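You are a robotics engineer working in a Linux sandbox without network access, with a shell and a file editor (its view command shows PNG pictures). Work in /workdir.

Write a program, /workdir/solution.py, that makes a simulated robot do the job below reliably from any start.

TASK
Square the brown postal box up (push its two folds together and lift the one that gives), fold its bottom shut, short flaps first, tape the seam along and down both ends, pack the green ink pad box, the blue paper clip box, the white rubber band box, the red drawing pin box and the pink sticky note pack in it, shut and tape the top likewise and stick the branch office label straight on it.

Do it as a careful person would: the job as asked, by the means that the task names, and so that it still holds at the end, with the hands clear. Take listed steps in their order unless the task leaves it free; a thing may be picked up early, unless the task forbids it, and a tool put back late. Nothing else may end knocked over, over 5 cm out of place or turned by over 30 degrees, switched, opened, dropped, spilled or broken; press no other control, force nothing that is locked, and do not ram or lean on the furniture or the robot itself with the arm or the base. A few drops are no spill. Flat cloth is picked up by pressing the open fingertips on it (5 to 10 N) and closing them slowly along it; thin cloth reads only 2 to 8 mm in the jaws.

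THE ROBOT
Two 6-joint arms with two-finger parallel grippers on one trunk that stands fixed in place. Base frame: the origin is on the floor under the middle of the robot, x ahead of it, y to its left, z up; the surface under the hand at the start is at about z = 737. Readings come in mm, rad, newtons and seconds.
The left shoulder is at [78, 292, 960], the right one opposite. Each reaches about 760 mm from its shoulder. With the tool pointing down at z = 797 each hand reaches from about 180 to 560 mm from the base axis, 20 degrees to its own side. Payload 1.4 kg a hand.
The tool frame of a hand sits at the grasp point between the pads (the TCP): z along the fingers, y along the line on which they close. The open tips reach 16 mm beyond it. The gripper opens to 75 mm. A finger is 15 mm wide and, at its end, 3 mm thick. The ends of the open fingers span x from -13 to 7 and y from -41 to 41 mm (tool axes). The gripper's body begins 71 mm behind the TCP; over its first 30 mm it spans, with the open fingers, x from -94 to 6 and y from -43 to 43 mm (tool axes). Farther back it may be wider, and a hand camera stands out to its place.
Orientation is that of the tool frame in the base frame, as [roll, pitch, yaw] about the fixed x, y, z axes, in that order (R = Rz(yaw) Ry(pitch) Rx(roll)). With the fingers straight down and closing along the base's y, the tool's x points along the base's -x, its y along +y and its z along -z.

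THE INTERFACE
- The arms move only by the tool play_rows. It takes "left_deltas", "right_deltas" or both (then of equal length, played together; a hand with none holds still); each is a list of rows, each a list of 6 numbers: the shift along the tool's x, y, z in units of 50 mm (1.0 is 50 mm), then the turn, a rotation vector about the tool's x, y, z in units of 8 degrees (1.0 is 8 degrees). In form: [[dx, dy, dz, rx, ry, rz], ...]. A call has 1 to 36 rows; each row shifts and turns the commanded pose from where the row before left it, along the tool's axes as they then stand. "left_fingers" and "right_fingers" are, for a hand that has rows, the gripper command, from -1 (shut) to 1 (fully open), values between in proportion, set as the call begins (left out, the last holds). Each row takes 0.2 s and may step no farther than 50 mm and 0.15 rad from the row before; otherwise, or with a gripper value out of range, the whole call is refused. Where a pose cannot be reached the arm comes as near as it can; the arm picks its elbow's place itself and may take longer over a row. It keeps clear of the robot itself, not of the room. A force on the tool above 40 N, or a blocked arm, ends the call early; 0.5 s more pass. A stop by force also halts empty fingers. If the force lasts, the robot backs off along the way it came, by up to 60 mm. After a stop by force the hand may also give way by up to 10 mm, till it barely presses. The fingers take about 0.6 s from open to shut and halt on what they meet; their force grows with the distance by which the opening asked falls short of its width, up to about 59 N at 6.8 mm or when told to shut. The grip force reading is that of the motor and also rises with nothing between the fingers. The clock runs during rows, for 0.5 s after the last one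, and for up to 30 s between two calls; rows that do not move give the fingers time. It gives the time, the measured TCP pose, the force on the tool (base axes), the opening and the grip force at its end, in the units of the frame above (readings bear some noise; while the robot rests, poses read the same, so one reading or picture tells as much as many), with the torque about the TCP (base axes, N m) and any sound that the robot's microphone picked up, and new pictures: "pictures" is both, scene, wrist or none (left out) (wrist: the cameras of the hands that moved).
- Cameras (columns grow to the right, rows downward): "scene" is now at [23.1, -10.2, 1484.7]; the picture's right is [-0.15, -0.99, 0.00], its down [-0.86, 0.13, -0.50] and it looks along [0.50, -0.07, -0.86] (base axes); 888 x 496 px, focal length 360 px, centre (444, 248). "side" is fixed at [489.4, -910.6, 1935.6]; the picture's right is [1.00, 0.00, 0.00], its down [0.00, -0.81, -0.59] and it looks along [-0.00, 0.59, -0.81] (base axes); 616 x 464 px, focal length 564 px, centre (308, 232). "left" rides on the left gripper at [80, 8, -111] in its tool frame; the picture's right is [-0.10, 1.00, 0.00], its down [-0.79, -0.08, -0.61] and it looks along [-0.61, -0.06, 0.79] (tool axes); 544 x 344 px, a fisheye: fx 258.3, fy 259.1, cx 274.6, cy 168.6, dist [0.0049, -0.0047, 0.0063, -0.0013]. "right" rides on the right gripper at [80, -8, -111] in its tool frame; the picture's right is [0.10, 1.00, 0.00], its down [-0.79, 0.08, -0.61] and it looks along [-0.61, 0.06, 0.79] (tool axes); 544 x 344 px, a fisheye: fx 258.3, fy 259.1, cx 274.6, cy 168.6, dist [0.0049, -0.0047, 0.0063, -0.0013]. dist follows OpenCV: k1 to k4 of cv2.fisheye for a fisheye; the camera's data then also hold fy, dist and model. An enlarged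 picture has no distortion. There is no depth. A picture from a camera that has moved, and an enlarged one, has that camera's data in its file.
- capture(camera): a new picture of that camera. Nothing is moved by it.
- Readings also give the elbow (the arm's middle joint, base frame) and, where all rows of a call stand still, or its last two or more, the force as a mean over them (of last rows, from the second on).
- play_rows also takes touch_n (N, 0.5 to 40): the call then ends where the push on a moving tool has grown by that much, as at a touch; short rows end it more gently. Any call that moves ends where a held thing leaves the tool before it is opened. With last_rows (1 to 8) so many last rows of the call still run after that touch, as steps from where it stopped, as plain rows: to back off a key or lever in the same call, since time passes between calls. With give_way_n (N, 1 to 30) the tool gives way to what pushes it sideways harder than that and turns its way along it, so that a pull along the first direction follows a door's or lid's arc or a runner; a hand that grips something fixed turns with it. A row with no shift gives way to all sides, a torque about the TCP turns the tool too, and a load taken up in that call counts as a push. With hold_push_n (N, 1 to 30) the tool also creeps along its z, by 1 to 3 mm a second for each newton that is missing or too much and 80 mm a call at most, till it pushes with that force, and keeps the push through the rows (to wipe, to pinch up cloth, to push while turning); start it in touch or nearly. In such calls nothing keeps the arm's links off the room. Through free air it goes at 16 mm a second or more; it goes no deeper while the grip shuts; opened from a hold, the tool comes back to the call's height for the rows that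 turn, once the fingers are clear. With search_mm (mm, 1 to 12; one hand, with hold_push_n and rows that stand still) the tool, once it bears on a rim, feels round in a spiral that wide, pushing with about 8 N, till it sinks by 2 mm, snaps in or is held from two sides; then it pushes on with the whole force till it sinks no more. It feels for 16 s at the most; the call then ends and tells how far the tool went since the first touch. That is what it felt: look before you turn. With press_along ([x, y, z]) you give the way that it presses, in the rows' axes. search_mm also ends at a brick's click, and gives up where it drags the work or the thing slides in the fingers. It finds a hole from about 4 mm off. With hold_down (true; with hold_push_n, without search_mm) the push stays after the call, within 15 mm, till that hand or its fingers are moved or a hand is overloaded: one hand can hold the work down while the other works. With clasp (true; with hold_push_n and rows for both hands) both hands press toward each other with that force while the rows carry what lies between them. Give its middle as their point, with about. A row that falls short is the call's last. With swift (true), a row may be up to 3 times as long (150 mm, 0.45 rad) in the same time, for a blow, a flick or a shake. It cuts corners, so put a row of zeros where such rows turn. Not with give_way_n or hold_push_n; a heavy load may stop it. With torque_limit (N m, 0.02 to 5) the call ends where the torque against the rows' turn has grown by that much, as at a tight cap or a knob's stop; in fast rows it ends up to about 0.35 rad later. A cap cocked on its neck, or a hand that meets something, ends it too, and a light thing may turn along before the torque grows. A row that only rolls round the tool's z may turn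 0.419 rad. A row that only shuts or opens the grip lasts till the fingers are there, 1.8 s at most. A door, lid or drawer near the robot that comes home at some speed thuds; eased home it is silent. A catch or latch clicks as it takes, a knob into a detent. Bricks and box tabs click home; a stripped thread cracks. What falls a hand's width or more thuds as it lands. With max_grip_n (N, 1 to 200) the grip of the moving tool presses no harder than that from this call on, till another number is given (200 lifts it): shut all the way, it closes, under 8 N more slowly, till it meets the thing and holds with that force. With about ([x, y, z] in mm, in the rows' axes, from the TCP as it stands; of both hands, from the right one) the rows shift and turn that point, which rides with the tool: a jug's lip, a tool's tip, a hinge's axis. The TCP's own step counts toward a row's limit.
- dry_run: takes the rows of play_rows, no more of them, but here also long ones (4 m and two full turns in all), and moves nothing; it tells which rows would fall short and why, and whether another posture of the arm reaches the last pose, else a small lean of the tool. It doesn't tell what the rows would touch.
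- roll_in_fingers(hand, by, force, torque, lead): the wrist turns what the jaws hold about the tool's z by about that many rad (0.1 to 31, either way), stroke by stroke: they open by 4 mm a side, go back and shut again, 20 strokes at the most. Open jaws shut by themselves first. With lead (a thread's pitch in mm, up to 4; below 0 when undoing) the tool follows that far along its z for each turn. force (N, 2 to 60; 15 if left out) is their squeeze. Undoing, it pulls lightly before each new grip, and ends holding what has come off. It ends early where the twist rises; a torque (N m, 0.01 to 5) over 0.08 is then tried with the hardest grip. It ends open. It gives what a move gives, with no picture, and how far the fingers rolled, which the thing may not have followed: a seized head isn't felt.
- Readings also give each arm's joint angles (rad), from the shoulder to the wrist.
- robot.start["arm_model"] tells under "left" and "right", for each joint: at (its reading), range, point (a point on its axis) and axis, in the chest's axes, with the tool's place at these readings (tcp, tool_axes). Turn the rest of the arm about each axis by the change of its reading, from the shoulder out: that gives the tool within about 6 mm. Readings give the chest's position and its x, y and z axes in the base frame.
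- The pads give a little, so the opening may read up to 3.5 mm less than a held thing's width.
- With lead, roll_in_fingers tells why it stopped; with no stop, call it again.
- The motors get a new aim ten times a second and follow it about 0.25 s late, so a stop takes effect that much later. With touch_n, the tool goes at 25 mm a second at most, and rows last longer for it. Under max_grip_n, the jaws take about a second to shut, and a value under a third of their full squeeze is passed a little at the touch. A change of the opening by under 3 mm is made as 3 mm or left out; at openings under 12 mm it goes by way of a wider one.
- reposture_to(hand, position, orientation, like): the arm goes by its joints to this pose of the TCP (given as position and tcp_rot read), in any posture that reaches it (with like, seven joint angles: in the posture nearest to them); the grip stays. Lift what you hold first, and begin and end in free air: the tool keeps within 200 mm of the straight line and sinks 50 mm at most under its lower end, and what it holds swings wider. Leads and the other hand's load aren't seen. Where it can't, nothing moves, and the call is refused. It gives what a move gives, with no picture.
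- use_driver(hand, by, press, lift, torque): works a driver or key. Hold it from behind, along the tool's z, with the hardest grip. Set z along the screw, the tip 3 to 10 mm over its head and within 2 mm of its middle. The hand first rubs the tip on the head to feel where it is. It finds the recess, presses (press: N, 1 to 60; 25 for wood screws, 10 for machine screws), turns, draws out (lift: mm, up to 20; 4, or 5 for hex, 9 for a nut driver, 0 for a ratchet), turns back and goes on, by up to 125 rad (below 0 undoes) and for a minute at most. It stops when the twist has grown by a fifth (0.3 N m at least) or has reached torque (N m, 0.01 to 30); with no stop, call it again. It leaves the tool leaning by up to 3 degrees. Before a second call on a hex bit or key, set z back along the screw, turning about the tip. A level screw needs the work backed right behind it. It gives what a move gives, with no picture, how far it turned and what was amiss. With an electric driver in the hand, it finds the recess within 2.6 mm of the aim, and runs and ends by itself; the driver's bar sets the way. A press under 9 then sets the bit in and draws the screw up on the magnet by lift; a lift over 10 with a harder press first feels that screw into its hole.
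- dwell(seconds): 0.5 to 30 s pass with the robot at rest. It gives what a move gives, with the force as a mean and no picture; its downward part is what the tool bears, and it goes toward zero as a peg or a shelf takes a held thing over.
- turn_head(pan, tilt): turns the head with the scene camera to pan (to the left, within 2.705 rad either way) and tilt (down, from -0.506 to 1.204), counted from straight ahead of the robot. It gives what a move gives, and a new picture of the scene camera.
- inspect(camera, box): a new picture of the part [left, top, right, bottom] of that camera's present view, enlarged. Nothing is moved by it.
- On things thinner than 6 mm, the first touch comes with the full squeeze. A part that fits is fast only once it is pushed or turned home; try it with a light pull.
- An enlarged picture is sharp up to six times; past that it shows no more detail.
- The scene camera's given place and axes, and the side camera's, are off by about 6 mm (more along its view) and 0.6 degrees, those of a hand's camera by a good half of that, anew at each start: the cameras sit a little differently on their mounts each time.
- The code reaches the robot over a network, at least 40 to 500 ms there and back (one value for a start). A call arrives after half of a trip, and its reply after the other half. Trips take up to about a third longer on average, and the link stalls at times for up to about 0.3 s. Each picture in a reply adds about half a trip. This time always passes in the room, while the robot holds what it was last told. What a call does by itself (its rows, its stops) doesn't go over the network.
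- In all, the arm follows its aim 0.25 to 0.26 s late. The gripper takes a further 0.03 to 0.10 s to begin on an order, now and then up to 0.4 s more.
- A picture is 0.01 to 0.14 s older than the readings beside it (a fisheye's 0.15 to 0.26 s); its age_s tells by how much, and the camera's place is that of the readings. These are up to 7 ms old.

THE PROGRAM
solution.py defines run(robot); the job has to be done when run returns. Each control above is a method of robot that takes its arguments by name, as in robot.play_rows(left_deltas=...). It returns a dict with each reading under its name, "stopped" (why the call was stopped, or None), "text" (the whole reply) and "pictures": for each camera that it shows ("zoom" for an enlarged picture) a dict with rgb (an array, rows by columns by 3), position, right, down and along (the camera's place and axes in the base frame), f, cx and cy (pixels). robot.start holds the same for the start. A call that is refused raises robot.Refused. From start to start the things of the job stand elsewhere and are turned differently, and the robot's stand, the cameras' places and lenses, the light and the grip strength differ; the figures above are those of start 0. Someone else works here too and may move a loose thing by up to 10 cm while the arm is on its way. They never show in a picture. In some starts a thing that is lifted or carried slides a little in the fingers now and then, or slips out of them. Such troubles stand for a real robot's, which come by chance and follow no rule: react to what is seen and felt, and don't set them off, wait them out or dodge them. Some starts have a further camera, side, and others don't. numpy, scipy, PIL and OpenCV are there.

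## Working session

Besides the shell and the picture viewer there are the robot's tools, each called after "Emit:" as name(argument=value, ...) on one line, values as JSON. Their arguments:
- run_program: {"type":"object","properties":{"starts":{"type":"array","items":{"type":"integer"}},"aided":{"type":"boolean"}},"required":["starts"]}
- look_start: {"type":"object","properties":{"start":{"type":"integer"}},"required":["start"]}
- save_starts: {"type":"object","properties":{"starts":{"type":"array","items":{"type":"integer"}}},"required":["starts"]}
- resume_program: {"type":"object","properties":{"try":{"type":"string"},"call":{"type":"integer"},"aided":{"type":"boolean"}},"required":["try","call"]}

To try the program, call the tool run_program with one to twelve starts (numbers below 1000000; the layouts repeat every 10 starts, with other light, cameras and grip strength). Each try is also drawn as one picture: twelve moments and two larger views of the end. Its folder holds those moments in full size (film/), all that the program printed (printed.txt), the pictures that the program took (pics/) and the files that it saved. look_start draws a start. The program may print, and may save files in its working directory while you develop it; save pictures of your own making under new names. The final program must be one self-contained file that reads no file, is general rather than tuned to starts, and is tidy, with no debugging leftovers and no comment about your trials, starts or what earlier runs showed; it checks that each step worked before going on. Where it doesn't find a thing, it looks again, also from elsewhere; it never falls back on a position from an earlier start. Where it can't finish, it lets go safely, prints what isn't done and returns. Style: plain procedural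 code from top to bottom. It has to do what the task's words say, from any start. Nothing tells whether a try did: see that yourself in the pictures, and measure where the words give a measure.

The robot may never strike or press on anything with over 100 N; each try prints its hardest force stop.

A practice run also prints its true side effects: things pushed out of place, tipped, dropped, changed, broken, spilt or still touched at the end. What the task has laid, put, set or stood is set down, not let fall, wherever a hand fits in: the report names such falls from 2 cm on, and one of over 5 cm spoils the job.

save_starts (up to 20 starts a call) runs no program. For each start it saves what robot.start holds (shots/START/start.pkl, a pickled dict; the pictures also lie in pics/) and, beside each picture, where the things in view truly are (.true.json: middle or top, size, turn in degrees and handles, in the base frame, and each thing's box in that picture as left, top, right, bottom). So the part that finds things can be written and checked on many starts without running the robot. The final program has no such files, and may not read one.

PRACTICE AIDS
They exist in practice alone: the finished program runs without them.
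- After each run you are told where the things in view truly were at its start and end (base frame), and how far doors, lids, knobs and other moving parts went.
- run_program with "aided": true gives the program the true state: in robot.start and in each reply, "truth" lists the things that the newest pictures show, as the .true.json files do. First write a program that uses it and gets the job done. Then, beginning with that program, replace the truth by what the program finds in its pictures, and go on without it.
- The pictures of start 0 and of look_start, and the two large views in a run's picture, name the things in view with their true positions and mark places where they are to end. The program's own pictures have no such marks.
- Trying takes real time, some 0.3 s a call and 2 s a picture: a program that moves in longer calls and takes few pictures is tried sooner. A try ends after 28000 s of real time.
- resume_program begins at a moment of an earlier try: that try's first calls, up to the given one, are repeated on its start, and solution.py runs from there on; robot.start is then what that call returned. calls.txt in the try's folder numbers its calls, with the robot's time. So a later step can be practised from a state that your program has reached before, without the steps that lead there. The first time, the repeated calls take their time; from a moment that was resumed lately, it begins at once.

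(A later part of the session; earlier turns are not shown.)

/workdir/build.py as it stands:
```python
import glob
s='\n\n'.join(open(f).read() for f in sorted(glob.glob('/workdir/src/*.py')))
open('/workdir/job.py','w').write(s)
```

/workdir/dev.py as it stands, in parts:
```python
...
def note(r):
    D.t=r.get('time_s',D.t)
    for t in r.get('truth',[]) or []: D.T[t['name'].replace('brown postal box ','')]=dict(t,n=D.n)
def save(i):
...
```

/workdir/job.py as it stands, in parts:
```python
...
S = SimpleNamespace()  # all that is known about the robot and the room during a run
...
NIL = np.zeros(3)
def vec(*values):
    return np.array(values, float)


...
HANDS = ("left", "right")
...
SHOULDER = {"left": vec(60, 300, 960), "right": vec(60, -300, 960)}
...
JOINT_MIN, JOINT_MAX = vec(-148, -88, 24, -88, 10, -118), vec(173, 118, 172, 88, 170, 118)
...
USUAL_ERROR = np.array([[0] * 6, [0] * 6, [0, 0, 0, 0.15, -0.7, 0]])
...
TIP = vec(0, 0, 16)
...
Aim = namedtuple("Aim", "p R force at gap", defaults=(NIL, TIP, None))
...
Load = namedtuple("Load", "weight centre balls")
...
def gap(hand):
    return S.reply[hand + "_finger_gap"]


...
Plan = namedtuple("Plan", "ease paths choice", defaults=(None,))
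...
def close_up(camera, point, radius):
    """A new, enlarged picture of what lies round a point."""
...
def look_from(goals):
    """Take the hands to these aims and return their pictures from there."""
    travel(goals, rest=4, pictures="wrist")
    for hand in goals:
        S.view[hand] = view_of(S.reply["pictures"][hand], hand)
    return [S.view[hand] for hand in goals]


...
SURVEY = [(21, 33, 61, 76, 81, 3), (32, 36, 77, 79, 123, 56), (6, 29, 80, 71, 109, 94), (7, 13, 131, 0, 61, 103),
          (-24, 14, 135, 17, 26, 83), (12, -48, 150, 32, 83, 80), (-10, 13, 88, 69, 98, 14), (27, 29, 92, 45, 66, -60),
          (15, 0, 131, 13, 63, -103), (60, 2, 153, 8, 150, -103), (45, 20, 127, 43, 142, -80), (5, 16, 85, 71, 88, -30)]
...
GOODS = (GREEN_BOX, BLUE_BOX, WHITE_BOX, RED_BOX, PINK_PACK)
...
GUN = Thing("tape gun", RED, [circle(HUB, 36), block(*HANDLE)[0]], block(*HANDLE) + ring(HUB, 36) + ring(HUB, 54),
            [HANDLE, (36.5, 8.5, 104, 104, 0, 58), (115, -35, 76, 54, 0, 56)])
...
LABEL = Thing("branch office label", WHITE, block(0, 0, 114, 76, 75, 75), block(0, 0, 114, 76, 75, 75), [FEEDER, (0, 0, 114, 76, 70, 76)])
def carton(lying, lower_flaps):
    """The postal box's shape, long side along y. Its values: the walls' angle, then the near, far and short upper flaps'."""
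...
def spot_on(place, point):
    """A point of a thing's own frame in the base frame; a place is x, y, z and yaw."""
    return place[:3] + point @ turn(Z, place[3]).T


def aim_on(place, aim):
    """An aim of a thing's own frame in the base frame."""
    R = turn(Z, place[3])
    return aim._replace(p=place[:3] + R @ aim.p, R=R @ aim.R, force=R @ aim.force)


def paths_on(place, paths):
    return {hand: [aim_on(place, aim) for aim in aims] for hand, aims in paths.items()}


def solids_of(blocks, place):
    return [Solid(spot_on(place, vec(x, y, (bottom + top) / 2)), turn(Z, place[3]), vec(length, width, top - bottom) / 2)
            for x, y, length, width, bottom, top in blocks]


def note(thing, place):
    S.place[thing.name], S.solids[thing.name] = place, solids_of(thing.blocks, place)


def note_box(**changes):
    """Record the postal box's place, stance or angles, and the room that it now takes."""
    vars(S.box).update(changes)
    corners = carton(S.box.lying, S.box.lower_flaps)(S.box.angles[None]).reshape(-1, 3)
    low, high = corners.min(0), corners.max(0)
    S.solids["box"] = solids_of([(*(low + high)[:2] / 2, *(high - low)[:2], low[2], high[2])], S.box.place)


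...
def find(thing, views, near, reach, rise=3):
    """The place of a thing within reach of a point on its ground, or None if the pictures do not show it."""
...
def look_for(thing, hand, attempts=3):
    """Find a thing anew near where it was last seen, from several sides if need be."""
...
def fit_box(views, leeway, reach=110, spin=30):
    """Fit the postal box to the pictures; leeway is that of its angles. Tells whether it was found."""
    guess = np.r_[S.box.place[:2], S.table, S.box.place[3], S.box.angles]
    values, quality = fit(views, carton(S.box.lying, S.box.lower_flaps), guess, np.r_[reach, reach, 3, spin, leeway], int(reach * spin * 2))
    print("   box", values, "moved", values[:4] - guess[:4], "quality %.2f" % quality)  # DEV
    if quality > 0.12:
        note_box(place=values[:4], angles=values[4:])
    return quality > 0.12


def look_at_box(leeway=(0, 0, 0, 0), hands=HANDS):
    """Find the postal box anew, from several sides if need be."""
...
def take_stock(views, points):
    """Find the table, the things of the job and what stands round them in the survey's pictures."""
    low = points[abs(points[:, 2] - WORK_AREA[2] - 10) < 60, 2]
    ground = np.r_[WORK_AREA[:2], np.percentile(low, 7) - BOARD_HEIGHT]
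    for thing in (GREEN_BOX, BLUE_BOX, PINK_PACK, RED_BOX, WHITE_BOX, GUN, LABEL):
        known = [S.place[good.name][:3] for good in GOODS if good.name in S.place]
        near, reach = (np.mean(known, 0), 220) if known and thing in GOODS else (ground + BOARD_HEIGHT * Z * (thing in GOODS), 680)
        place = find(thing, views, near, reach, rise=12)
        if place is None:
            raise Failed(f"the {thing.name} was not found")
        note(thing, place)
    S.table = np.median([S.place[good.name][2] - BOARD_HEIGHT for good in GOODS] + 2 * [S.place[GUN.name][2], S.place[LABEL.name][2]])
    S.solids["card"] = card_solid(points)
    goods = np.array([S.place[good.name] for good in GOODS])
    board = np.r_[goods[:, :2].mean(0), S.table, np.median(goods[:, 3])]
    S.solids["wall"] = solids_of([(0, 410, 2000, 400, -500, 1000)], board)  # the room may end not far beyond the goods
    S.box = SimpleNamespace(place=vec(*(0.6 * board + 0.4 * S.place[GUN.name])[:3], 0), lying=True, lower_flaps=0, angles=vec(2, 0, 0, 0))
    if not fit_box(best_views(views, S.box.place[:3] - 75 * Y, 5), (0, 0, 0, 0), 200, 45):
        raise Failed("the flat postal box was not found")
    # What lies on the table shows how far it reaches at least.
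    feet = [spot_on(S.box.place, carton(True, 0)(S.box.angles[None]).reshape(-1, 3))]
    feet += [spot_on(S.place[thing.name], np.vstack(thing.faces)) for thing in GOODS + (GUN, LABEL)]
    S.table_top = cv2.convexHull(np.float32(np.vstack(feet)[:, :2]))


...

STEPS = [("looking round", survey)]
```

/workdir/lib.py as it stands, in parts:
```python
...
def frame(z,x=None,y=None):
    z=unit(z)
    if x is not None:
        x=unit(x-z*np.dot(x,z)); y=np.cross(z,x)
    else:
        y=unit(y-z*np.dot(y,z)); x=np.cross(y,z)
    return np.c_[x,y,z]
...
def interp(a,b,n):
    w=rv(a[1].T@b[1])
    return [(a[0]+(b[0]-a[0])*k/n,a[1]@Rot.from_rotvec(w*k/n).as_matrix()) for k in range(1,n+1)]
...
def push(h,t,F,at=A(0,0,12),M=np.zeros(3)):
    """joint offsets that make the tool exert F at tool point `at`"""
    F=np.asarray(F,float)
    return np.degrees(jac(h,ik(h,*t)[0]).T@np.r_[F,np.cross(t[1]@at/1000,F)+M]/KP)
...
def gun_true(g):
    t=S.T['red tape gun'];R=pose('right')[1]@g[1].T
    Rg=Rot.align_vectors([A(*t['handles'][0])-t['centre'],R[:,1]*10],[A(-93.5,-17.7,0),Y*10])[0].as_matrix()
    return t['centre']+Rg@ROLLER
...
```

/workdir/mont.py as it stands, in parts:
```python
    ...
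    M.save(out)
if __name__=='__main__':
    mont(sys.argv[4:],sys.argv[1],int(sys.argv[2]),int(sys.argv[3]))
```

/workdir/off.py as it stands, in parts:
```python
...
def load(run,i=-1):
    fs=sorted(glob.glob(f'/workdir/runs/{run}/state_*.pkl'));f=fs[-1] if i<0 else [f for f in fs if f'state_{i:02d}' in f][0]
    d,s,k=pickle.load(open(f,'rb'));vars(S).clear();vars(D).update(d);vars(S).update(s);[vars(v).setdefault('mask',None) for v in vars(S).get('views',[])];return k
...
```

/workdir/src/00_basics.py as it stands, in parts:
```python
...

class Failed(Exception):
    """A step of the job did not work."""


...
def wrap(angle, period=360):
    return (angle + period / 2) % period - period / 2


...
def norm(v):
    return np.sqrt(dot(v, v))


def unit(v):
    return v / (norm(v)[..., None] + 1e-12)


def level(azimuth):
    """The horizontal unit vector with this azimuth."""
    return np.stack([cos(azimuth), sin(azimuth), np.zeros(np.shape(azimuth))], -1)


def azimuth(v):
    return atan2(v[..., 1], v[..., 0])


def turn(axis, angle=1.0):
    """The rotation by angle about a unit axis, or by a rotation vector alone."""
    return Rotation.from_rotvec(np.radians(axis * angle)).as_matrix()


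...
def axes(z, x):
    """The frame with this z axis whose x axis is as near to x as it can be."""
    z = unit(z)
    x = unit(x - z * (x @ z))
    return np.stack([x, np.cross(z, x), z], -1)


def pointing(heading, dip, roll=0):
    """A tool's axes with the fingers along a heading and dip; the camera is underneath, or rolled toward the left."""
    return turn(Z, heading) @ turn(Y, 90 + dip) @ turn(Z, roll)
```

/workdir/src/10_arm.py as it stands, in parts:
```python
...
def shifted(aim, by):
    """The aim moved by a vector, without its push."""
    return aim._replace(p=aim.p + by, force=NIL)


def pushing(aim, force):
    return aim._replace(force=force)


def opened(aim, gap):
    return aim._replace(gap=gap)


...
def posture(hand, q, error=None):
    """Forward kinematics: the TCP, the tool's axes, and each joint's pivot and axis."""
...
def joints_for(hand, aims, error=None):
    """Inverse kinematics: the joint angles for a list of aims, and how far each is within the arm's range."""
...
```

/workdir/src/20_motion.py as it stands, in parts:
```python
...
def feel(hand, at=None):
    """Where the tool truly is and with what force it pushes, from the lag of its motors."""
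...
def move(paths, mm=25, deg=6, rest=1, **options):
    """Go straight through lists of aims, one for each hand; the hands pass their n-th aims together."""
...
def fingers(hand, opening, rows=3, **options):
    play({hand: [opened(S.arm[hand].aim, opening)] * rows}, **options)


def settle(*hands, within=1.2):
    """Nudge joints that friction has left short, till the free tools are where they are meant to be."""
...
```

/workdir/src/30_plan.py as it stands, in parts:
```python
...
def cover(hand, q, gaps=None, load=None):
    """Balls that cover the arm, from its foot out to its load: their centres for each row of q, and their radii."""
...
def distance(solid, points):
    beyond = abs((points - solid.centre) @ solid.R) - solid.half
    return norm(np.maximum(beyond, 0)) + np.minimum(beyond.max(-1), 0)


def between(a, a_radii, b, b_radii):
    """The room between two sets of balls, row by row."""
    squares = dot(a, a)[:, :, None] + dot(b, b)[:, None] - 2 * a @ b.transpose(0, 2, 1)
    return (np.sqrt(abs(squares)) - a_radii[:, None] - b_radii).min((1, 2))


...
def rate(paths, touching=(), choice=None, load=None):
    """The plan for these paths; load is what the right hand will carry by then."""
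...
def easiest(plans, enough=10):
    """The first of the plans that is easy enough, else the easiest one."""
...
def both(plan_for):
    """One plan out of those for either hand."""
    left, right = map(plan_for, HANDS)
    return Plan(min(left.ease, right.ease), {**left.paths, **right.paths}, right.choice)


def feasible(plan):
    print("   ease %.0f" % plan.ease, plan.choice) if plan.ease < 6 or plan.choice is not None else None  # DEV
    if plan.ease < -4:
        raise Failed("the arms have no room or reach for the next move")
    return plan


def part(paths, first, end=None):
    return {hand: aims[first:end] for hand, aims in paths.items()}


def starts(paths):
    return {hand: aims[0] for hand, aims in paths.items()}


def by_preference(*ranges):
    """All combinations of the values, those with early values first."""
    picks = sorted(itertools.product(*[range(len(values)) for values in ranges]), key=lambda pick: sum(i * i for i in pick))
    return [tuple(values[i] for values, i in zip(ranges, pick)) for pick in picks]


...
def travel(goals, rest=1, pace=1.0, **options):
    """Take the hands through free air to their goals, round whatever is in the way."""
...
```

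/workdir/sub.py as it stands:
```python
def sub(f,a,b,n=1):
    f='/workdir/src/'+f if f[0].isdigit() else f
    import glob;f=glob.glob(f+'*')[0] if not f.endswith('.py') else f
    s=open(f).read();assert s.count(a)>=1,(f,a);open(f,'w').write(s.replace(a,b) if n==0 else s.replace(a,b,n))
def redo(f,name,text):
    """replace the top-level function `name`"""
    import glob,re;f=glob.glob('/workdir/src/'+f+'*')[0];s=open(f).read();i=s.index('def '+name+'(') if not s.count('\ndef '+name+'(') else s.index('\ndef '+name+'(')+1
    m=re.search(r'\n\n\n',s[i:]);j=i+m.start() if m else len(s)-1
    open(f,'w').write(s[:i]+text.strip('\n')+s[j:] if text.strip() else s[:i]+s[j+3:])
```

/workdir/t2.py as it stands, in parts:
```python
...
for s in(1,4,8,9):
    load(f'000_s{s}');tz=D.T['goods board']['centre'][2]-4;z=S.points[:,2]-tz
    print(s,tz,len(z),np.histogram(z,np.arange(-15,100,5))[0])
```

```bash
cd /workdir && cat > src/60_square.py <<'E'
# ---------------------------------------------------------------- squaring the box up

def approach(plan_for, leeway=(0, 0, 0, 0)):
    """Take the hands to where a plan for the box begins, following the box if it has been moved meanwhile."""
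    plan = feasible(plan_for())
    for _ in range(4):
        views, expected = look_from(starts(plan.paths)), S.box.place
        if not fit_box(views + [close_up("scene", S.solids["box"][0].centre, 240)], leeway):
            look_at_box(leeway)
        plan = feasible(plan_for())
        if norm((S.box.place - expected) * (1, 1, 0, 2)) < 12:
            travel(starts(plan.paths), rest=0)
            return plan.paths
    raise Failed("the postal box does not stay in its place")


def shearing(hand, heading, angle, slide=NIL):
    """A hand's aim on its fold, in the flat box's frame, with the walls at this angle and the box slid along."""
    side, along, onward = SIDE[hand], sin(angle) * Z - cos(angle) * Y, cos(angle) * Z + sin(angle) * Y
    force = onward * np.interp(angle, (2, 30, 90, 105, 135), (0, 3, 3, 2, 7)) - along * np.interp(angle, (10, 30, 60, 90), (22, 16, 10, 8))
    if hand == "left":
        point, tilt, force = 110 * Y, 30, -force * Y - 2 * Z
    else:
        point, tilt = -110 * Y + 150 * along, np.interp(angle, (0, 90), (24, 46))
    point = point + 3.5 * Z + slide * min(1, 1.1 * (1 - cos(angle)))
    return Aim(point, pointing(side * heading, 90 - tilt, side * 90), force, vec(5, side * 3.5, 16), 0)


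SHEAR_ANGLES = [2, 10, 20, 35, 50, 65, 80, 98, 112, 126, 140]


def plan_squaring():
    def slid(slide):
        def plan(hand, heading):
            aims = [shearing(hand, heading, min(angle, 98) if hand == "left" else angle, slide) for angle in SHEAR_ANGLES]
            hover = shifted(aims[0], vec(0, -SIDE[hand] * 12, 30))
            return rate(paths_on(S.box.place, {hand: [hover] + aims}), ("box", "table"), (slide, heading))
        return both(lambda hand: easiest((plan(hand, heading) for heading in (80, 65, 50, 40)), enough=5))
    return easiest((slid(vec(*slide, 0)) for slide in ((0, -75), (-15, -100), (-30, -120))), enough=5)


def span():
    """How far apart the two hands' working points truly are."""
    return norm(feel("left").p - feel("right").p)


def feel_table(hovers):
    """Touch the table under both hovering hands. Returns by how much each hand finds it higher than it was seen."""
    floors = {hand: S.table + 7 * abs(aim.R[2, 1]) for hand, aim in hovers.items()}
    move({hand: [shifted(aim, (floors[hand] - aim.p[2]) * Z)] for hand, aim in hovers.items()}, mm=10, rest=0)
    move({hand: [pushing(S.arm[hand].aim, -4 * Z)] for hand in HANDS}, rest=2)
    return {hand: feel(hand).p[2] - floors[hand] for hand in HANDS}


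def open_folds(paths):
    """Push the folds together and lift the right one; the walls rise only if the fingertip bears in its crease."""
    for offset in (0.7, -0.8, 2.2, -2.3, 3.7, 0, 1.5, -1.5):
        contact = {"left": paths["left"][1], "right": paths["right"][1]._replace(p=paths["right"][1].p + offset * Z)}
        beside = {hand: shifted(aim, -6 * unit(aim.force * (X + Y))) for hand, aim in contact.items()}
        move({"left": [pushing(beside["left"], -2 * Z)], "right": [beside["right"]]}, mm=8)
        settle("right", within=0.6)
        move({hand: [pushing(aim, aim.force * (0.3, 0.3, 1))] for hand, aim in contact.items()}, mm=3)
        print("   offset", offset, "span %.1f" % span(), feel("right").p - contact["right"].p, feel("left").p - contact["left"].p)  # DEV
        if abs(span() - 370) < 9:
            move({hand: [aim] for hand, aim in contact.items()})
            flat = span()
            move(part(paths, 2, 4), mm=8)
            print("   flat %.1f lifted %.1f" % (flat, span()), feel("right").p - S.arm["right"].aim.p, feel("right").force)  # DEV
            if 9 < flat - span() < 26:
                return
            move({hand: [aims[2], contact[hand]] for hand, aims in paths.items()}, mm=12)
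        move({hand: [shifted(aim, NIL)] for hand, aim in contact.items()})
    raise Failed("neither fold of the flat box gave")


def square_up():
    paths = approach(plan_squaring)
    rise = feel_table(starts(paths))
    print("   rise", rise)  # DEV
    paths = {hand: [aim._replace(p=aim.p + rise[hand] * Z) for aim in aims] for hand, aims in paths.items()}
    open_folds(paths)
    move(part(paths, 4, 9), mm=14)
    left, right = paths["left"][-1], paths["right"]
    note_box(place=S.box.place + np.r_[left.p - paths["left"][1].p, 0], angles=vec(90, 0, 0, 0))
    # The card springs back, so the walls are taken well past square.
    move({"left": [shifted(left, vec(0, y, z) @ turn(Z, -S.box.place[3])) for y, z in ((10, 5), (70, 55), (120, 90))]}, rest=0)
    move({"right": right[9:]}, mm=14, rest=2)
    move({"right": [pushing(shifted(aim, rise * Z), force * Z) for aim, rise, force in zip(right[:6:-1], (0, 0, 3, 15, 35), (-6, -4, -2, 0, 0))]}, mm=12)
    look_at_box((40, 0, 0, 0))
    if abs(S.box.angles[0] - 90) > 15:
        raise Failed("the box did not stay square")
E
cat > src/62_carry.py <<'E'
# ---------------------------------------------------------------- turning and tipping the box between both hands

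def middle(box):
    """The height of the walls' middle over the table."""
    return 78.5 if box.lying else 47.3 if box.lower_flaps else 121.5


def moved(box, place, tip=0):
    """The box as it will be at another place, tipped away from the robot by 0 or 90 degrees."""
    box = SimpleNamespace(**{**vars(box), "place": place})
    if tip and not box.lying:
        box.lower_flaps, box.angles = 90, vec(90, 0, 0, 0)
    box.lying ^= bool(tip)
    return box


def room_round(points, *ignored):
    """How far points are from the things on the table."""
    return min(distance(solid, points).min() for name in S.solids if name not in ignored for solid in S.solids[name])


def within_table(points):
    """How far points lie within what is known of the table."""
    return min(cv2.pointPolygonTest(S.table_top, (float(x), float(y)), True) for x, y, _ in points)


LATTICE = np.mgrid[-1:1:5j, -1:1:7j, -1:1:5j].reshape(3, -1).T
# How a hand meets an end wall: its slant from the wall's normal (below 0 with the camera toward the wall) and its roll round it.
TIPPING_STYLES = by_preference((32, -32, -45, 20, -60), (0, -15, 15, -30))
TURNING_STYLES = by_preference((32, -45, -65, -82, 20, -30), (90, 65, 115, 40, 15))


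def plan_carry(box, place, tip=0):
    end, poses = moved(box, place, tip), []
    for share in np.linspace(0, 1, 7):
        x, y, _, yaw = box.place + (place - box.place) * share
        height = middle(box) * cos(tip * share) + middle(end) * sin(tip * share)
        poses.append((vec(x, y, S.table + height), turn(Z, yaw) @ turn(Y, tip * share)))
    low, high = extent(box)
    body = (low + high) / 2 + LATTICE * (high - low) / 2 - middle(box) * Z
    swept = np.array([centre + body @ R.T for centre, R in poses])
    room = min(room_round(swept[1:], "box") - 5, within_table(swept[-1, [0, 4, 30, 34, -35, -31, -5, -1]]) + 45)
    if room < -4:
        return Plan(room, {}, place)
    grip = vec(-18, 0, 35) if box.lying else vec(-35, 0, 0) if tip else vec(0, 0, 20)

    def plan(hand, slant, roll):
        inward, onward = SIDE[hand] * Y, cos(roll) * X - sin(roll) * Z
        tool = axes(cos(slant) * inward + abs(sin(slant)) * onward, slant * onward)
        point = (grip if tip else grip * sin(roll) ** 4) - 115 * inward
        held = [Aim(centre + R @ point, R @ tool, R @ inward * 11, vec(-8 * np.sign(slant), 0, 14), 50) for centre, R in poses]
        free = [[shifted(aim, -aim.force * back) for back in (2.5, 0)] for aim in (held[0], held[-1])]
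        lifted = [aim._replace(p=aim.p + (10 if tip else 4) * Z) for aim in held]
        return rate({hand: free[0] + held[:1] + lifted + held[-1:] + free[1][::-1]}, ("box",), place)
    plan = both(lambda hand: easiest(plan(hand, *style) for style in (TIPPING_STYLES if tip else TURNING_STYLES)))
    return plan._replace(ease=min(plan.ease, room))


def places(yaws, sideways=(0, -40, 40, -80, 80)):
    """Places for the box round the middle of where it lay flat."""
    return [np.r_[spot_on(S.home, vec(x, y, 0)), yaw] for x, y, yaw in by_preference((0, -25, 25, -50, 50, -75), sideways, yaws)]


def place_for(candidates, tip, *uses):
    """The place to which the box can be carried, and at which the plans that follow are easiest."""
    def plans():
        best = -np.inf
        for place in candidates:
            ease = np.inf
            for use in uses + (lambda _: plan_carry(S.box, place, tip),):
                ease = min(ease, use(moved(S.box, place, tip)).ease)
                if ease <= best:
                    break
            best = max(best, ease)
            yield Plan(ease, {}, place)
    return feasible(easiest(plans())).choice


def carry(place, tip=0):
    """Clasp the box by its end walls and set it down at a place."""
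    paths = approach(lambda: plan_carry(S.box, place, tip))
    move(part(paths, 1, 3), mm=10)
    print("   span %.1f" % span(), [(feel(hand).p - S.arm[hand].aim.p, feel(hand).force) for hand in HANDS])  # DEV
    if abs(span() - 230) > 14:
        move({hand: aims[1::-1] for hand, aims in paths.items()})
        raise Failed("the hands missed the box's end walls")
    move(part(paths, 3, -2), mm=12, deg=5)
    print("   span %.1f" % span(), [(feel(hand).p - S.arm[hand].aim.p, feel(hand).force) for hand in HANDS])  # DEV
    note_box(**vars(moved(S.box, place, tip)))
    move(part(paths, -2), mm=10)
E
cat > src/64_fold.py <<'E'
# ---------------------------------------------------------------- folding the flaps
# Aims are in the box's frame, from the middle of its walls. A flap's angle is 0 when it stands and 90 when it is shut.

def forking(hand, lean, short, gap=75, roll=15, depth=30):
    """Jaws astride the far flap and rolled with it; the inner fingertip bears on the short flap, depth from the far wall."""
    inward = SIDE[hand] * Y
    outside = sin(short) * Z - cos(short) * inward
    point = vec(76.7 - depth, 0, 41.5) - 111.7 * inward + np.interp(short, (20, 90), (60, 42)) * (cos(short) * Z + sin(short) * inward)
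    tool = axes(cos(lean) * (sin(roll) * X - cos(roll) * Z) + sin(lean) * inward, -inward)
    return Aim(point + 5 * outside, tool, -outside * np.interp(short, (-5, 15, 90), (0, 5, 7)), vec(0, SIDE[hand] * (gap / 2 + 2), 16), gap)


def pinching(hand, lean, roll, radius, along, gap, press=0):
    """Jaws round the far flap from its end."""
    inward, down = SIDE[hand] * Y, sin(roll) * X - cos(roll) * Z
    return Aim(vec(76.7, 0, 45.5) - along * inward - radius * down, axes(cos(lean) * down + sin(lean) * inward, down), -press * Z, TIP, gap)


def on_flap(side, angle, radius, along):
    """A point just outside the near (side -1) or far (side 1) long flap."""
    return vec(side * (76.7 - radius * sin(angle) + 6 * cos(angle)), along, 45.5 + radius * cos(angle) + 6 * sin(angle))


def closing_near(angle, heading, dip):
    slope, force = np.interp(angle, (10, 80, 90), (0, 70, 90)), np.interp(angle, (-10, 0, 10, 50, 90), (0, 5, 8, 8, 14))
    point = on_flap(-1, angle, np.interp(angle, (30, 90), (65, 50)), np.interp(angle, (40, 90), (50, 0)))
    return Aim(point, pointing(heading, dip), force * (cos(slope) * X - sin(slope) * Z), TIP, 0)


def closing_far(angle, heading, dip):
    slope, force = np.interp(angle, (30, 90), (35, 90)), np.interp(angle, (25, 60, 85, 90), (0, 7, 10, 15))
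    point = on_flap(1, angle, np.interp(angle, (30, 90), (62, 42)), 85)
    return Aim(point, pointing(heading, dip), -force * (cos(slope) * X + sin(slope) * Z), vec(0, 39, 16), 75)


def plan_on(box, hand, paths, touching=("box",)):
    """The easiest of one hand's paths, given from the middle of the box's walls."""
    return easiest(rate(paths_on(box.place + vec(0, 0, middle(box), 0), {hand: aims}), touching) for aims in paths)


def plan_short_flaps(box):
    def path(hand, lean):
        aims = [forking(hand, lean, short) for short in (-22, -5, 15, 35, 55, 75, 97)]
        aims += [forking(hand, lean, 97, *stage) for stage in ((50, 15, 28), (25, 22, 18), (25, 42, 16), (20, 62, 14), (8, 62, 14))]
        return [shifted(aims[0], 30 * Z - 10 * SIDE[hand] * Y)] + aims
    return both(lambda hand: plan_on(box, hand, (path(hand, lean) for lean in (64, 58, 53))))


def plan_near_flap(box):
    styles = by_preference((50, 35, 65), (40, 30, 50))
    return plan_on(box, "right", ([closing_near(angle, *style) for angle in (-25, -10, 0, 10, 30, 50, 70, 80, 90)] for style in styles))


def plan_far_flap(box):
    def path(heading, dip):
        aims = [closing_far(angle, heading, dip) for angle in (10, 25, 45, 60, 75, 85, 90)]
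        return [shifted(aims[0], 25 * Z)] + aims
    return plan_on(box, "left", (path(*style) for style in by_preference((-70, -60, -85), (40, 30, 48))))


def resisting(aim, pushes):
    """An aim held against the level part of the other hand's pushes."""
    return [pushing(aim, aim.force - push.force * (X + Y)) for push in pushes]


def fold_flaps():
    """Fold the short flaps flat, bring the far flap over them to hold them, then crease both long flaps shut."""
    paths = approach(lambda: plan_short_flaps(S.box), (8, 8, 8, 8))
    place = S.box.place + vec(0, 0, middle(S.box), 0)
    move(part(paths, 1, 8), mm=9, rest=2)
    trace("short")  # DEV
    move(part(paths, 8), mm=5, deg=5)
    trace("rolled")  # DEV
    note_box(angles=vec(90, 0, 60, 90))
    # The left hand keeps hold of the far flap, so that the box stays put while the right one pushes the near flap.
    lean = np.degrees(np.arcsin(S.arm["right"].aim.R[:, 2] @ level(place[3] + 90)))
    move(paths_on(place, {"left": [pinching("left", 80, 60, 28, 86, gap, 4) for gap in (11, 0)]}), mm=5, deg=3, rest=2)
    move(paths_on(place, {"right": [pinching("right", lean, 59, 20, along, 17) for along in (72, 145)]}), mm=18)
    trace("out")  # DEV
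    near = feasible(plan_near_flap(S.box)).paths["right"]
    travel({"right": near[0]}, rest=0)
    move({"right": near, "left": resisting(S.arm["left"].aim, near)}, mm=7)
    trace("near")  # DEV
    letting_go = ((80, 50, 28, 88), (80, 38, 30, 95), (75, 32, 32, 115), (75, 32, 35, 145))
    move(paths_on(place, {"left": [pinching("left", *stage, 26) for stage in letting_go]}), mm=18)
    note_box(angles=vec(90, 90, 30, 90))
    trace("left out")  # DEV
    far = feasible(plan_far_flap(S.box)).paths["left"]
    travel({"left": far[0]}, rest=0)
    move({"left": far, "right": resisting(near[-1], far)}, mm=7)
    trace("far")  # DEV
    shut = all(abs(feel(hand).p[2] - S.arm[hand].aim.p[2]) < 10 for hand in HANDS)
    move({hand: [shifted(S.arm[hand].aim, rise * Z) for rise in (0, 75)] for hand in HANDS}, mm=10)
    note_box(angles=vec(90, 52, 52, 90))
    trace("free")  # DEV
    if not shut:
        raise Failed("the long flaps did not go down")
E
cat > src/70_tape.py <<'E'
# ---------------------------------------------------------------- taping

ROLLER = vec(141.5, -50.5, 29)
GUN_BALLS = np.array([(x, -17.7, 29, 20) for x in (-140, -110, -80, -45)] + [(122, -38, 29, 28)]
                     + [(36.5 + x, 8.5 + y, 29, 30) for x in (-20, 20) for y in (-20, 20)])
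# The gun lies with its handle toward the robot and can only be taken with the camera over the handle.
# The wrist reaches round both ends of the box only with the camera toward the roller, so the gun is turned first.
PLAIN_GRIP = Aim(vec(-52, -17.7, 26), pointing(0, 75), NIL, NIL, 60)
WORKING_GRIP = Aim(vec(-52, -17.7, 26), pointing(0, 80, 180), NIL, NIL, 60)


def gun_load(grip):
    return Load(4.3, (vec(8, -5, 29) - grip.p) @ grip.R, np.c_[(GUN_BALLS[:, :3] - grip.p) @ grip.R, GUN_BALLS[:, 3]])


def rolling(along, height, lean, force=NIL):
    """The gun's roller over the seam, from the middle of the box's top; the handle leans forward."""
    gun = axes(-X, -cos(lean) * Z - sin(lean) * Y)
    return Aim(vec(0, along, height), gun @ WORKING_GRIP.R, force, (ROLLER - WORKING_GRIP.p) @ WORKING_GRIP.R, 0)


PRESS, TAB = 4.5, 60
FIRST_END = [rolling(-160, -TAB, 0), rolling(-126, -TAB, 0), rolling(-125.5, -TAB, 0, PRESS * Y), rolling(-125.5, -8, 5, PRESS * Y)]
FIRST_HALF = [rolling(-126, -6, 5), rolling(-123, 10, 8), rolling(-108, 14, 10), rolling(-106, 12, 10, -PRESS * Z), rolling(10, 12, 5, -PRESS * Z)]
SECOND_HALF = [FIRST_HALF[-1], rolling(106, 12, 30, -PRESS * Z)]
SECOND_END = [rolling(108, 14, 40), rolling(123, 10, 52), rolling(127, -6, 55), rolling(125.5, -8, 55, -PRESS * Y), rolling(125.5, -TAB, 55, -PRESS * Y)]
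CUTTING = [rolling(130, -TAB, 30, -PRESS * Y), rolling(135, -TAB, 30), rolling(185, 20 - TAB, 30)]


def plan_taping(box):
    """The gun's stroke; the left hand first holds both flaps shut, then steadies the box from beside the seam."""
    top = box.place + vec(0, 0, middle(box) + 47.3, 0)

    def plan(stroke, holds):
        alone = rate(paths_on(top, {"right": stroke}), ("box", GUN.name), load=gun_load(WORKING_GRIP))
        if alone.ease < -4:
            return alone
        return easiest(rate(paths_on(top, {"left": [hold] * len(stroke), "right": stroke}), ("box", GUN.name), load=gun_load(WORKING_GRIP)) for hold in holds)

    first = plan(FIRST_END + FIRST_HALF, (Aim(vec(0, 78, 4), pointing(heading, dip), -21 * Z, TIP, 75)
                                          for heading, dip in by_preference((-95, -110, -80), (45, 35, 55))))
    second = plan(SECOND_HALF + SECOND_END + CUTTING, (Aim(vec(60, along, 4), pointing(heading, dip), -18 * Z, TIP, 0)
                                                       for along, heading, dip in by_preference((20, -20), (-150, -130, -170, -115), (35, 45, 25))))
    return Plan(min(first.ease, second.ease), {}, (first.paths, second.paths))


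def over(aim, height=60):
    return shifted(aim, height * Z)


def gun_rest():
    """A place near its own at which the gun lies turned for the working grip, out of the box's way."""
    home = S.gun_home

    def plan(x, y, spin):
        place = home + vec(0, 0, 0, spin)
        place[:3] += spot_on(home, PLAIN_GRIP.p + vec(x, y, 0)) - spot_on(place, PLAIN_GRIP.p)
        balls = spot_on(place, GUN_BALLS[:, :3])
        room = min(min(room_round(ball, GUN.name) - radius for ball, radius in zip(balls, GUN_BALLS[:, 3])) - 6, within_table(balls[3:]) + 30)
        if room > -4:
            grips = [aim_on(place, grip) for grip in (PLAIN_GRIP, WORKING_GRIP)]
            room = min(room, rate({"right": grips + [over(grip) for grip in grips]}, (GUN.name, "table")).ease, 10)
        return Plan(room + norm(balls - S.home[:3]).min() / 40 - 5, {}, place)
    return feasible(easiest((plan(*choice) for choice in itertools.product(range(-100, 161, 20), range(-140, 41, 20), range(40, 111, 10))), np.inf)).choice


def reach_for(thing, hand, grip, back):
    """Take a hand to where its way to a grip on a thing begins, following the thing if it has been moved meanwhile."""
    look_for(thing, hand)
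    for _ in range(4):
        expected = S.place[thing.name]
        place = find(thing, look_from({hand: aim_on(expected, shifted(grip, back))}), expected[:3], 130)
        if place is not None and norm((place - expected) * (1, 1, 0, 1)) < 8:
            return aim_on((place + expected) / 2, grip)
        look_for(thing, hand)
    raise Failed(f"the {thing.name} does not stay in its place")


def take_gun(grip):
    aim = reach_for(GUN, "right", grip, 70 * Z)
    move({"right": [over(aim, 30), aim]}, mm=15)
    settle("right")
    fingers("right", 0, max_grip_n=200)
    print("   gun gap", gap("right"))  # DEV
    if not 16 < gap("right") < 27:
        move({"right": [aim, over(aim)]})
        raise Failed("the fingers missed the tape gun's handle")
    S.arm["right"].load = gun_load(grip)
    del S.solids[GUN.name]


def put_gun(place, grip):
    aim = opened(aim_on(place, grip), 0)
    move({"right": [over(aim, 12), aim]}, mm=8)
    S.arm["right"].load = None
    note(GUN, place)
    move({"right": [aim, opened(aim, grip.gap)]}, rest=2)
    move({"right": [over(S.arm["right"].aim)]})


def turn_gun(place):
    """Lift the gun over its neighbours and lay it down at a place near by."""
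    take_gun(PLAIN_GRIP)
    move({"right": [over(S.arm["right"].aim, 15)]}, mm=8)
    move({"right": [over(opened(aim_on(place, PLAIN_GRIP), 0), 15)]}, mm=12, deg=5)
    put_gun(place, PLAIN_GRIP)


def tape_seam():
    take_gun(WORKING_GRIP)
    move({"right": [over(S.arm["right"].aim, 90)]}, mm=15)
    first, second = feasible(plan_taping(S.box)._replace(choice=None)) and plan_taping(S.box).choice
    travel({"right": first["right"][0], "left": over(first["left"][0], 70)}, pace=0.7)
    move({"left": [shifted(first["left"][0], 30 * Z), first["left"][0]]}, mm=8)
    trace("held")  # DEV
    move({"right": first["right"], "left": resisting(first["left"][0], first["right"])}, mm=7, deg=4)
    trace("half")  # DEV
    move({"left": [over(first["left"][0], 0), over(first["left"][0], 40)]})
    travel({"left": over(second["left"][0], 30)}, rest=0)
    move({"left": [over(second["left"][0], 0), second["left"][0]]}, mm=10)
    move({"right": second["right"], "left": resisting(second["left"][0], second["right"])}, mm=7, deg=4)
    trace("taped")  # DEV
    note_box(angles=vec(90, 90, 90, 90))
    move({"left": [over(second["left"][0], 0), over(second["left"][0], 40)]})
    travel({"left": resting("left")})
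    travel({"right": over(opened(aim_on(S.place[GUN.name], WORKING_GRIP), 0), 90)}, pace=0.7)
    put_gun(S.place[GUN.name], WORKING_GRIP)


def resting(hand):
    pose = posture(hand, vec(5, -10, 110, 55, 90, 0))
    return Aim(pose.p, pose.R, at=NIL)
E
python3 - <<'E'
from sub import *
redo('55','note_box','''
def extent(box):
    """The least and the greatest corner of the postal box, in its own frame."""
    corners = carton(box.lying, box.lower_flaps)(box.angles[None]).reshape(-1, 3)
    return corners.min(0), corners.max(0)


def note_box(**changes):
    """Record the postal box's place, stance or angles, and the room that it now takes."""
    vars(S.box).update(changes)
    low, high = extent(S.box)
    S.solids["box"] = solids_of([(*(low + high)[:2] / 2, *(high - low)[:2], low[2], high[2])], S.box.place)
''')
sub('55','''    # What lies on the table shows''','''    note_homes()


def note_homes():
    S.home, S.gun_home = np.r_[spot_on(S.box.place, -75 * Y), S.box.place[3]], S.place[GUN.name]
    # What lies on the table shows''')
sub('55',"note_box(place=values[:4], angles=values[4:])","note_box(place=vec(*values[:2], S.table, values[3]), angles=values[4:])")
sub('00','''class Failed''','''def trace(name): pass  # DEV
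class Failed''')
E
ls shots; ls shots/* | head -20
```

```text
0
1
10
11
12
13
14
15
16
17
18
19
2
3
4
5
6
7
8
9
shots/0:
pics
start.pkl

shots/1:
pics
start.pkl

shots/10:
pics
start.pkl

shots/11:
pics
start.pkl

shots/12:
pics
start.pkl
```

```bash
cd /workdir && cat > src/75_pack.py <<'E'
# ---------------------------------------------------------------- packing
# The hand is nearly as long as the box, so its slant settles where along the box it sets a thing down.

FLOOR = 7.5
Slot = namedtuple("Slot", "slants across bottom")


def packing_order():
    """The goods and their slots: the three farthest at the box's right end, one on top; the two nearest in its middle."""
    by_distance = sorted(GOODS, key=lambda thing: norm(S.place[thing.name][:3] - SHOULDER["left"]))
    (short, long), (first, second, third) = [sorted(group, key=lambda thing: thing.blocks[0][2]) for group in (by_distance[:2], by_distance[2:])]
    pile = FLOOR + max(first.blocks[0][5], second.blocks[0][5])
    end, centre = (35, 40), (0, 4, 8, 12)
    return [(first, Slot(end, -34, FLOOR)), (second, Slot(end, 34, FLOOR)), (third, Slot(end, 0, pile)),
            (long, Slot(centre, -34, FLOOR)), (short, Slot(centre, 34, FLOOR))]


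def plan_packing(box, thing, slot):
    """The way down into a slot; the choice is the grip that goes with it."""
    _, _, length, width, _, height = thing.blocks[0]

    def plan(slant):
        along = max(-9 - 1.7 * slant, -72)
        right_end = along - 13 if slant < 20 else -104
        grip = Aim(vec(right_end + length / 2 - along, 0, max(21, height - 5)), pointing(0, 90 - slant), NIL, NIL, width + 20)
        goal = Aim(vec(slot.across, along, slot.bottom + grip.p[2]), turn(Y, -slot.across / 4) @ turn(Z, -90) @ grip.R, NIL, NIL, 0)
        way = [shifted(goal, vec(-slot.across * inward, aside, top - goal.p[2]))
               for inward, aside, top in ((0.5, 12, 215), (0.3, 10, 95), (0.2, 0, 70))] + [goal]
        pick = rate({"left": [aim_on(S.place[thing.name], grip)]}, [good.name for good in GOODS] + ["box", "table"])
        put = rate(paths_on(box.place, {"left": way}), [good.name for good in GOODS] + ["box", "table"], grip)
        return put._replace(ease=min(put.ease, pick.ease) + 6)
    return easiest(map(plan, slot.slants))


def plan_all_packing(box):
    return Plan(min(plan_packing(box, thing, slot).ease for thing, slot in S.packing), {})


def pack(index):
    thing, slot = S.packing[index]
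    look_at_box((0, 8, 8, 8), hands=("left",))
    _, paths, grip = plan_packing(S.box, thing, slot)
    aim = reach_for(thing, "left", grip, 65 * Z)
    move({"left": [over(aim, 30), aim]}, mm=15)
    settle("left")
    fingers("left", 0, rows=5, max_grip_n=14)
    print("   gap", gap("left"))  # DEV
    width = thing.blocks[0][3]
    if abs(gap("left") - width) > 6:
        move({"left": [aim, over(aim)]})
        raise Failed(f"the fingers missed the {thing.name}")
    S.arm["left"].load = Load(0.6, -grip.p @ grip.R, np.array([np.r_[(15 * Z - grip.p) @ grip.R, 30]]))
    del S.solids[thing.name]
    move({"left": [over(S.arm["left"].aim, 70)]}, mm=15, rest=0)
    travel(starts(paths))
    move(part(paths, 1, 3), mm=14)
    settle("left")
    goal = paths["left"][-1]
    move({"left": [over(goal, 4), pushing(goal, -2 * Z)]}, mm=8)
    print("   down", feel("left").p - goal.p, feel("left").force)  # DEV
    trace("in")  # DEV
    S.arm["left"].load = None
    move({"left": [opened(goal, width + 8)]}, rest=2, max_grip_n=200)
    move({"left": [opened(aim, width + 8) for aim in paths["left"][::-1]]}, mm=18, rest=0)
E
cat > src/80_label.py <<'E'
# ---------------------------------------------------------------- labelling

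def plan_labelling(box):
    def plan(heading, dip, roll):
        grip = Aim(vec(-39, 0, 75), pointing(heading, dip, roll), NIL, TIP, 30)
        pick = [shifted(grip, -45 * X), grip, shifted(grip, 110 * Z)]
        put = [Aim(vec(-36, -75, 98 + rise), turn(Z, 90) @ grip.R, NIL, TIP, 0) for rise in (80, 0)]
        return Plan(min(rate(paths_on(S.place[LABEL.name], {"right": pick}), (LABEL.name,)).ease,
                        rate(paths_on(box.place, {"right": put}), ("box",)).ease), {}, (heading, dip, roll))
    return easiest(itertools.starmap(plan, by_preference((0, -20, -40, 20), (15, 25, 35), (90, -90))))


def stick_label():
    feasible(plan_labelling(S.box))
E
python3 - <<'E'
from sub import *
sub('90','STEPS = [("looking round", survey)]','''FOLDING = (plan_short_flaps, plan_near_flap, plan_far_flap)


def facing():
    """Yaws at which the box faces both arms."""
    return azimuth(S.home) + vec(0, 12, -12, 24)


def stand_up():
    carry(place_for(places(facing()), 90, *FOLDING), 90)


def turn_for_taping():
    carry(place_for(places(azimuth(S.home) / 2 + vec(60, 72, 48, 84)), 0, plan_taping))


def turn_gun_aside():
    turn_gun(gun_rest())


def turn_gun_home():
    turn_gun(S.gun_home)


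def plan_tipping(box):
    return plan_carry(box, box.place, 90)


def turn_back():
    carry(place_for(places(facing()), 0, plan_tipping))


def lay_over():
    carry(place_for(places(facing()), 90, plan_tipping), 90)


def stand_upright():
    S.packing = packing_order()
    carry(place_for(places(facing()), 90, plan_all_packing), 90)


def set_for_folding():
    if min(plan(S.box).ease for plan in FOLDING) < 5:
        carry(place_for(places(facing()), 0, *FOLDING))


def turn_for_labelling():
    carry(place_for(places(facing()), 0, plan_labelling))


STEPS = [("looking round", survey), ("squaring the box up", square_up), ("standing it bottom up", stand_up),
         ("folding its bottom", fold_flaps), ("turning it for the tape gun", turn_for_taping),
         ("turning the tape gun", turn_gun_aside), ("taping the bottom", tape_seam),
         ("turning the box back", turn_back), ("laying it over", lay_over), ("standing it upright", stand_upright),
         *[(f"packing thing {index + 1} of {len(GOODS)}", pack, index) for index in range(len(GOODS))],
         ("setting the box for folding", set_for_folding), ("folding its top", fold_flaps),
         ("turning it for the tape gun", turn_for_taping), ("taping the top", tape_seam),
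         ("putting the tape gun back", turn_gun_home), ("turning the box for the label", turn_for_labelling),
         ("sticking the label on", stick_label)]''')
sub('70',"feasible(plan_taping(S.box)._replace(choice=None)) and plan_taping(S.box).choice","feasible(plan_taping(S.box)).choice")
sub('30','''    print("   ease %.0f" % plan.ease, plan.choice) if plan.ease < 6 or plan.choice is not None else None  # DEV
''','''    print("   ease %.0f" % plan.ease) if plan.ease < 4 else None  # DEV
''')
E
cat > mock.py <<'E'
"""kinematic mock of the whole job on the true layouts: python3 mock.py [-v] layouts..."""
from off import *
import json,io
V='-v' in sys.argv
def truth(n):
    T={}
    for m in(n,n+10):
        for f in glob.glob(f'/workdir/shots/{m}/pics/*.true.json'):
            j=json.load(open(f))
            for t in (j if isinstance(j,list) else j['things']): T.setdefault(t['name'].replace('brown postal box ',''),t)
    return T
LAY={0:(417,-60,-99,359,-502,-75),1:(568,119,-65,605,-331,-74),2:(469,143,-76,580,-300,-52),3:(478,71,-102,406,-366,-100),4:(556,168,-80,691,-254,-83),5:(402,53,-83,471,-401,-57),6:(457,-46,-87,492,-503,-90),7:(441,-59,-105,344,-509,-75),8:(458,-89,-111,320,-496,-99),9:(481,-118,-94,451,-566,-80)}
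M=SimpleNamespace()
def why(covers):
    r={'arms':between(*covers['left'],*covers['right']).min()}
    for h,(c,ra) in covers.items():
        r[h[0]+'self']=between(c[:,:10],ra[:10],c[:,14:],ra[14:]).min()
        for n in S.solids:
            k=slice(4,23) if n=='box' or n in M.touch else slice(4,None)
            for so in S.solids[n]:
                if n=='box' and M.nobox: continue
                r[h[0]+':'+n[:6]]=min(r.get(h[0]+':'+n[:6],99),(distance(so,c[:,k])-ra[k]).min())
    return r
def play(paths,**o):
    M.rows+=max(map(len,paths.values()))+3.5;M.calls+=1;cov={}
    for h in HANDS:
        a=paths.get(h,[S.arm[h].aim]);q,m=joints_for(h,a);cov[h]=cover(h,q,[x.gap for x in a])
        i=m.argmin();j=np.minimum(q[i]-JOINT_MIN,JOINT_MAX-q[i]);k=h[0]+(f'q{j.argmin()+1}' if j.min()<=m[i] else 'reach');M.r[k]=min(M.r.get(k,99),m[i])
        S.arm[h].q,S.arm[h].aim=q[-1],a[-1]
        if a[-1].gap is not None: M.was[h]=S.arm[h].gap or M.was[h];S.arm[h].gap=a[-1].gap
    for k,v in why(cov).items(): M.r[k]=min(M.r.get(k,99),v)
job.play=play;job.settle=lambda *a,**k:None;job.feel=lambda h,at=None:S.arm[h].aim;job.close_up=lambda *a:None
job.look_from=lambda g:(job.travel(g),[])[1];job.fit_box=lambda *a:True;job.find=lambda t,*a,**k:S.place[t.name]
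job.gap=lambda h:21.8 if h=='right' else M.was[h]-20
for name in ('check_flaps','check_tape','check_packed','check_label','check_grip'): setattr(job,name,lambda *a,**k:None)
def setup(n):
    T=truth(n);vars(S).clear();S.table=T['goods board']['centre'][2]-4;S.place={};L=LAY[n];M.was={h:75 for h in HANDS}
    S.solids={"robot": solids_of([(-32, 0, 400, 780, 0, 795), (0, 0, 100, 100, 0, 1500)], np.zeros(4))}
    S.arm={h:SimpleNamespace(error=USUAL_ERROR,load=None,gap=75,heading=np.zeros(6),q=vec(*SURVEY[-1])) for h in HANDS}
    for h in HANDS: p=posture(h,S.arm[h].q);S.arm[h].aim=Aim(p.p,p.R,at=NIL)
    for g in GOODS: t=T[g.name];job.note(g,vec(*t['centre'][:2],S.table+8,wrap(t['yaw']+90,180)))
    t=T['red tape gun'];job.note(GUN,vec(*t['centre'][:2],S.table,t['yaw']));job.note(LABEL,vec(*L[3:5],S.table,L[5]+90))
    c=vec(*L[:2],S.table,L[2]+90);S.box=SimpleNamespace(place=np.r_[spot_on(c,75*Y),c[3]],lying=True,lower_flaps=0,angles=vec(2,0,0,0));note_box();note_homes()
    g=np.array([S.place[x.name] for x in GOODS]);S.solids['wall']=solids_of([(0,410,2000,400,-500,1000)],g.mean(0))
    S.solids['card']=solids_of([(300,0,200,460,0,100),(340,0,200,460,0,200),(380,0,200,460,0,290)],c)
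if __name__=='__main__':
  for n in [int(a) for a in sys.argv[1:] if a!='-v'] or range(10):
    setup(n);M.rows=M.calls=0;print('L',n,S.home.round());t0=time.time()
    for i,(name,fn,*a) in list(enumerate(STEPS))[1:]:
        M.r={};M.touch=[GUN.name] if 'gun' in fn.__name__ or 'tape' in fn.__name__ else [];M.nobox=any(k in fn.__name__ for k in('pack','fold_','square','stand','lay','turn_f','turn_b','tape'));t=time.time();err=''
        try:
            with contextlib.redirect_stdout(io.StringIO()) as o: fn(*a)
        except Failed as e: err='FAILED '+str(e)[:30]+' @'+','.join(f.name for f in traceback.extract_tb(e.__traceback__)[2:-1])+' '+' '.join(l.strip() for l in o.getvalue().split('\n') if 'ease' in l)
        low={k:int(v) for k,v in M.r.items() if v<4}
        if V or low or err: print(f'  {i} {fn.__name__} {(S.box.place-S.home)[[0,1,3]].round().astype(int)} {time.time()-t:.0f}s',low or '',err)
        if err: break
    print(f'  sim {M.rows*.2:.0f}s calls {M.calls} cpu {time.time()-t0:.0f}s')
E
python3 build.py && (python3 mock.py -v 6 & python3 mock.py -v 4 > /tmp/m4; wait; cat /tmp/m4)
```

```text
L 4 [556. 168. 730.  10.]
  1 square_up [-13  74   0] 0s  FAILED the arms have no room or reach @approach ease -19
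  sim 0s calls 0 cpu 0sTraceback (most recent call last):
  File "/workdir/mock.py", line 48, in <module>
    setup(n);M.rows=M.calls=0;print('L',n,S.home.round());t0=time.time()
    ~~~~~^^^
  File "/workdir/mock.py", line 42, in setup
    t=T['red tape gun'];job.note(GUN,vec(*t['centre'][:2],S.table,t['yaw']));job.note(LABEL,vec(*L[3:5],S.table,L[5]+90))
      ~^^^^^^^^^^^^^^^^
KeyError: 'red tape gun'
```

```bash
cd /workdir && python3 - <<'E'
from sub import *
sub('mock.py',"t=T['red tape gun'];","G={0:(357,-327,-9),1:(577,-171,13),4:(603,-110,15),6:(447,-336,2),8:(382,-359,-10),9:(448,-388,-5)}.get(n,(*spot_on(vec(*L[:2],0,L[2]+90),vec(0,-280,0))[:2],L[2]+90));t=T.get('red tape gun',dict(centre=G,yaw=G[2]));")
E
cat > t2.py <<'E'
from mock import *
for n in(4,1,2):
  setup(n)
  for sl in((0,-75),(-30,-120)):
    for h in(80,50,30):
      a=paths_on(S.box.place,{'right':[shearing('right',h,x,vec(*sl,0)) for x in SHEAR_ANGLES]});b=paths_on(S.box.place,{'left':[shearing('left',h,min(x,98),vec(*sl,0)) for x in SHEAR_ANGLES]})
      print(n,sl,h,joints_for('right',a['right'])[1].round(),rate(a,('box','table')).ease.round(),rate(b,('box','table')).ease.round())
E
python3 t2.py; python3 mock.py -v 6
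```

```text
4 (0, -75) 80 [-35. -34. -34. -33. -33. -33. -32. -32. -34. -36. -38.] -38.0 15.0
4 (0, -75) 50 [-10.  -5.   1.   4.   7.  10.  13.  13.   9.   6.   2.] -21.0 9.0
4 (0, -75) 30 [12. 15. 19. 23. 26. 30. 33. 32. 27. 21. 17.] -20.0 10.0
4 (-30, -120) 80 [-35. -34. -32. -30. -27. -23. -17. -15. -15. -16. -18.] -35.0 15.0
4 (-30, -120) 50 [-10.  -3.   2.   8.  14.  21.  29.  32.  30.  27.  24.] -21.0 9.0
4 (-30, -120) 30 [12. 16. 20. 27. 34. 42. 41. 37. 35. 32. 30.] -20.0 10.0
1 (0, -75) 80 [-74. -75. -76. -77. -77. -77. -76. -71. -67. -63. -60.] -77.0 10.0
1 (0, -75) 50 [-43. -42. -40. -37. -35. -31. -25. -18. -15. -12. -10.] -43.0 12.0
1 (0, -75) 30 [-23. -21. -18. -13. -10. -10.   3.  10.  12.  14.  15.] -23.0 10.0
1 (-30, -120) 80 [-74. -75. -75. -75. -74. -72. -69. -62. -56. -51. -47.] -75.0 10.0
1 (-30, -120) 50 [-43. -42. -39. -36. -31. -25. -18. -10. -10.   1.   4.] -43.0 12.0
1 (-30, -120) 30 [-23. -21. -17. -11. -10.   3.  11.  21.  25.  28.  31.] -23.0 10.0
2 (0, -75) 80 [ -1.  -1.  -1.  -2. -10. -10.  -1.   1.  -0.  -1.  -5.] -14.0 13.0
2 (0, -75) 50 [30. 32. 34. 37. 39. 41. 45. 47. 44. 42. 39.] -20.0 8.0
2 (0, -75) 30 [48. 48. 48. 46. 45. 43. 41. 36. 33. 31. 29.] -20.0 6.0
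2 (-30, -120) 80 [-1. -0.  0.  1.  3.  7. 12. 16. 17. 17. 18.] -14.0 13.0
2 (-30, -120) 50 [30. 32. 35. 40. 45. 51. 50. 51. 54. 52. 49.] -20.0 8.0
2 (-30, -120) 30 [48. 48. 48. 47. 47. 46. 44. 40. 36. 33. 31.] -20.0 6.0
L 6 [457. -46. 742.   3.]
  1 square_up [-4 75  0] 0s  FAILED the arms have no room or reach @approach ease -5
  sim 0s calls 0 cpu 0s
```

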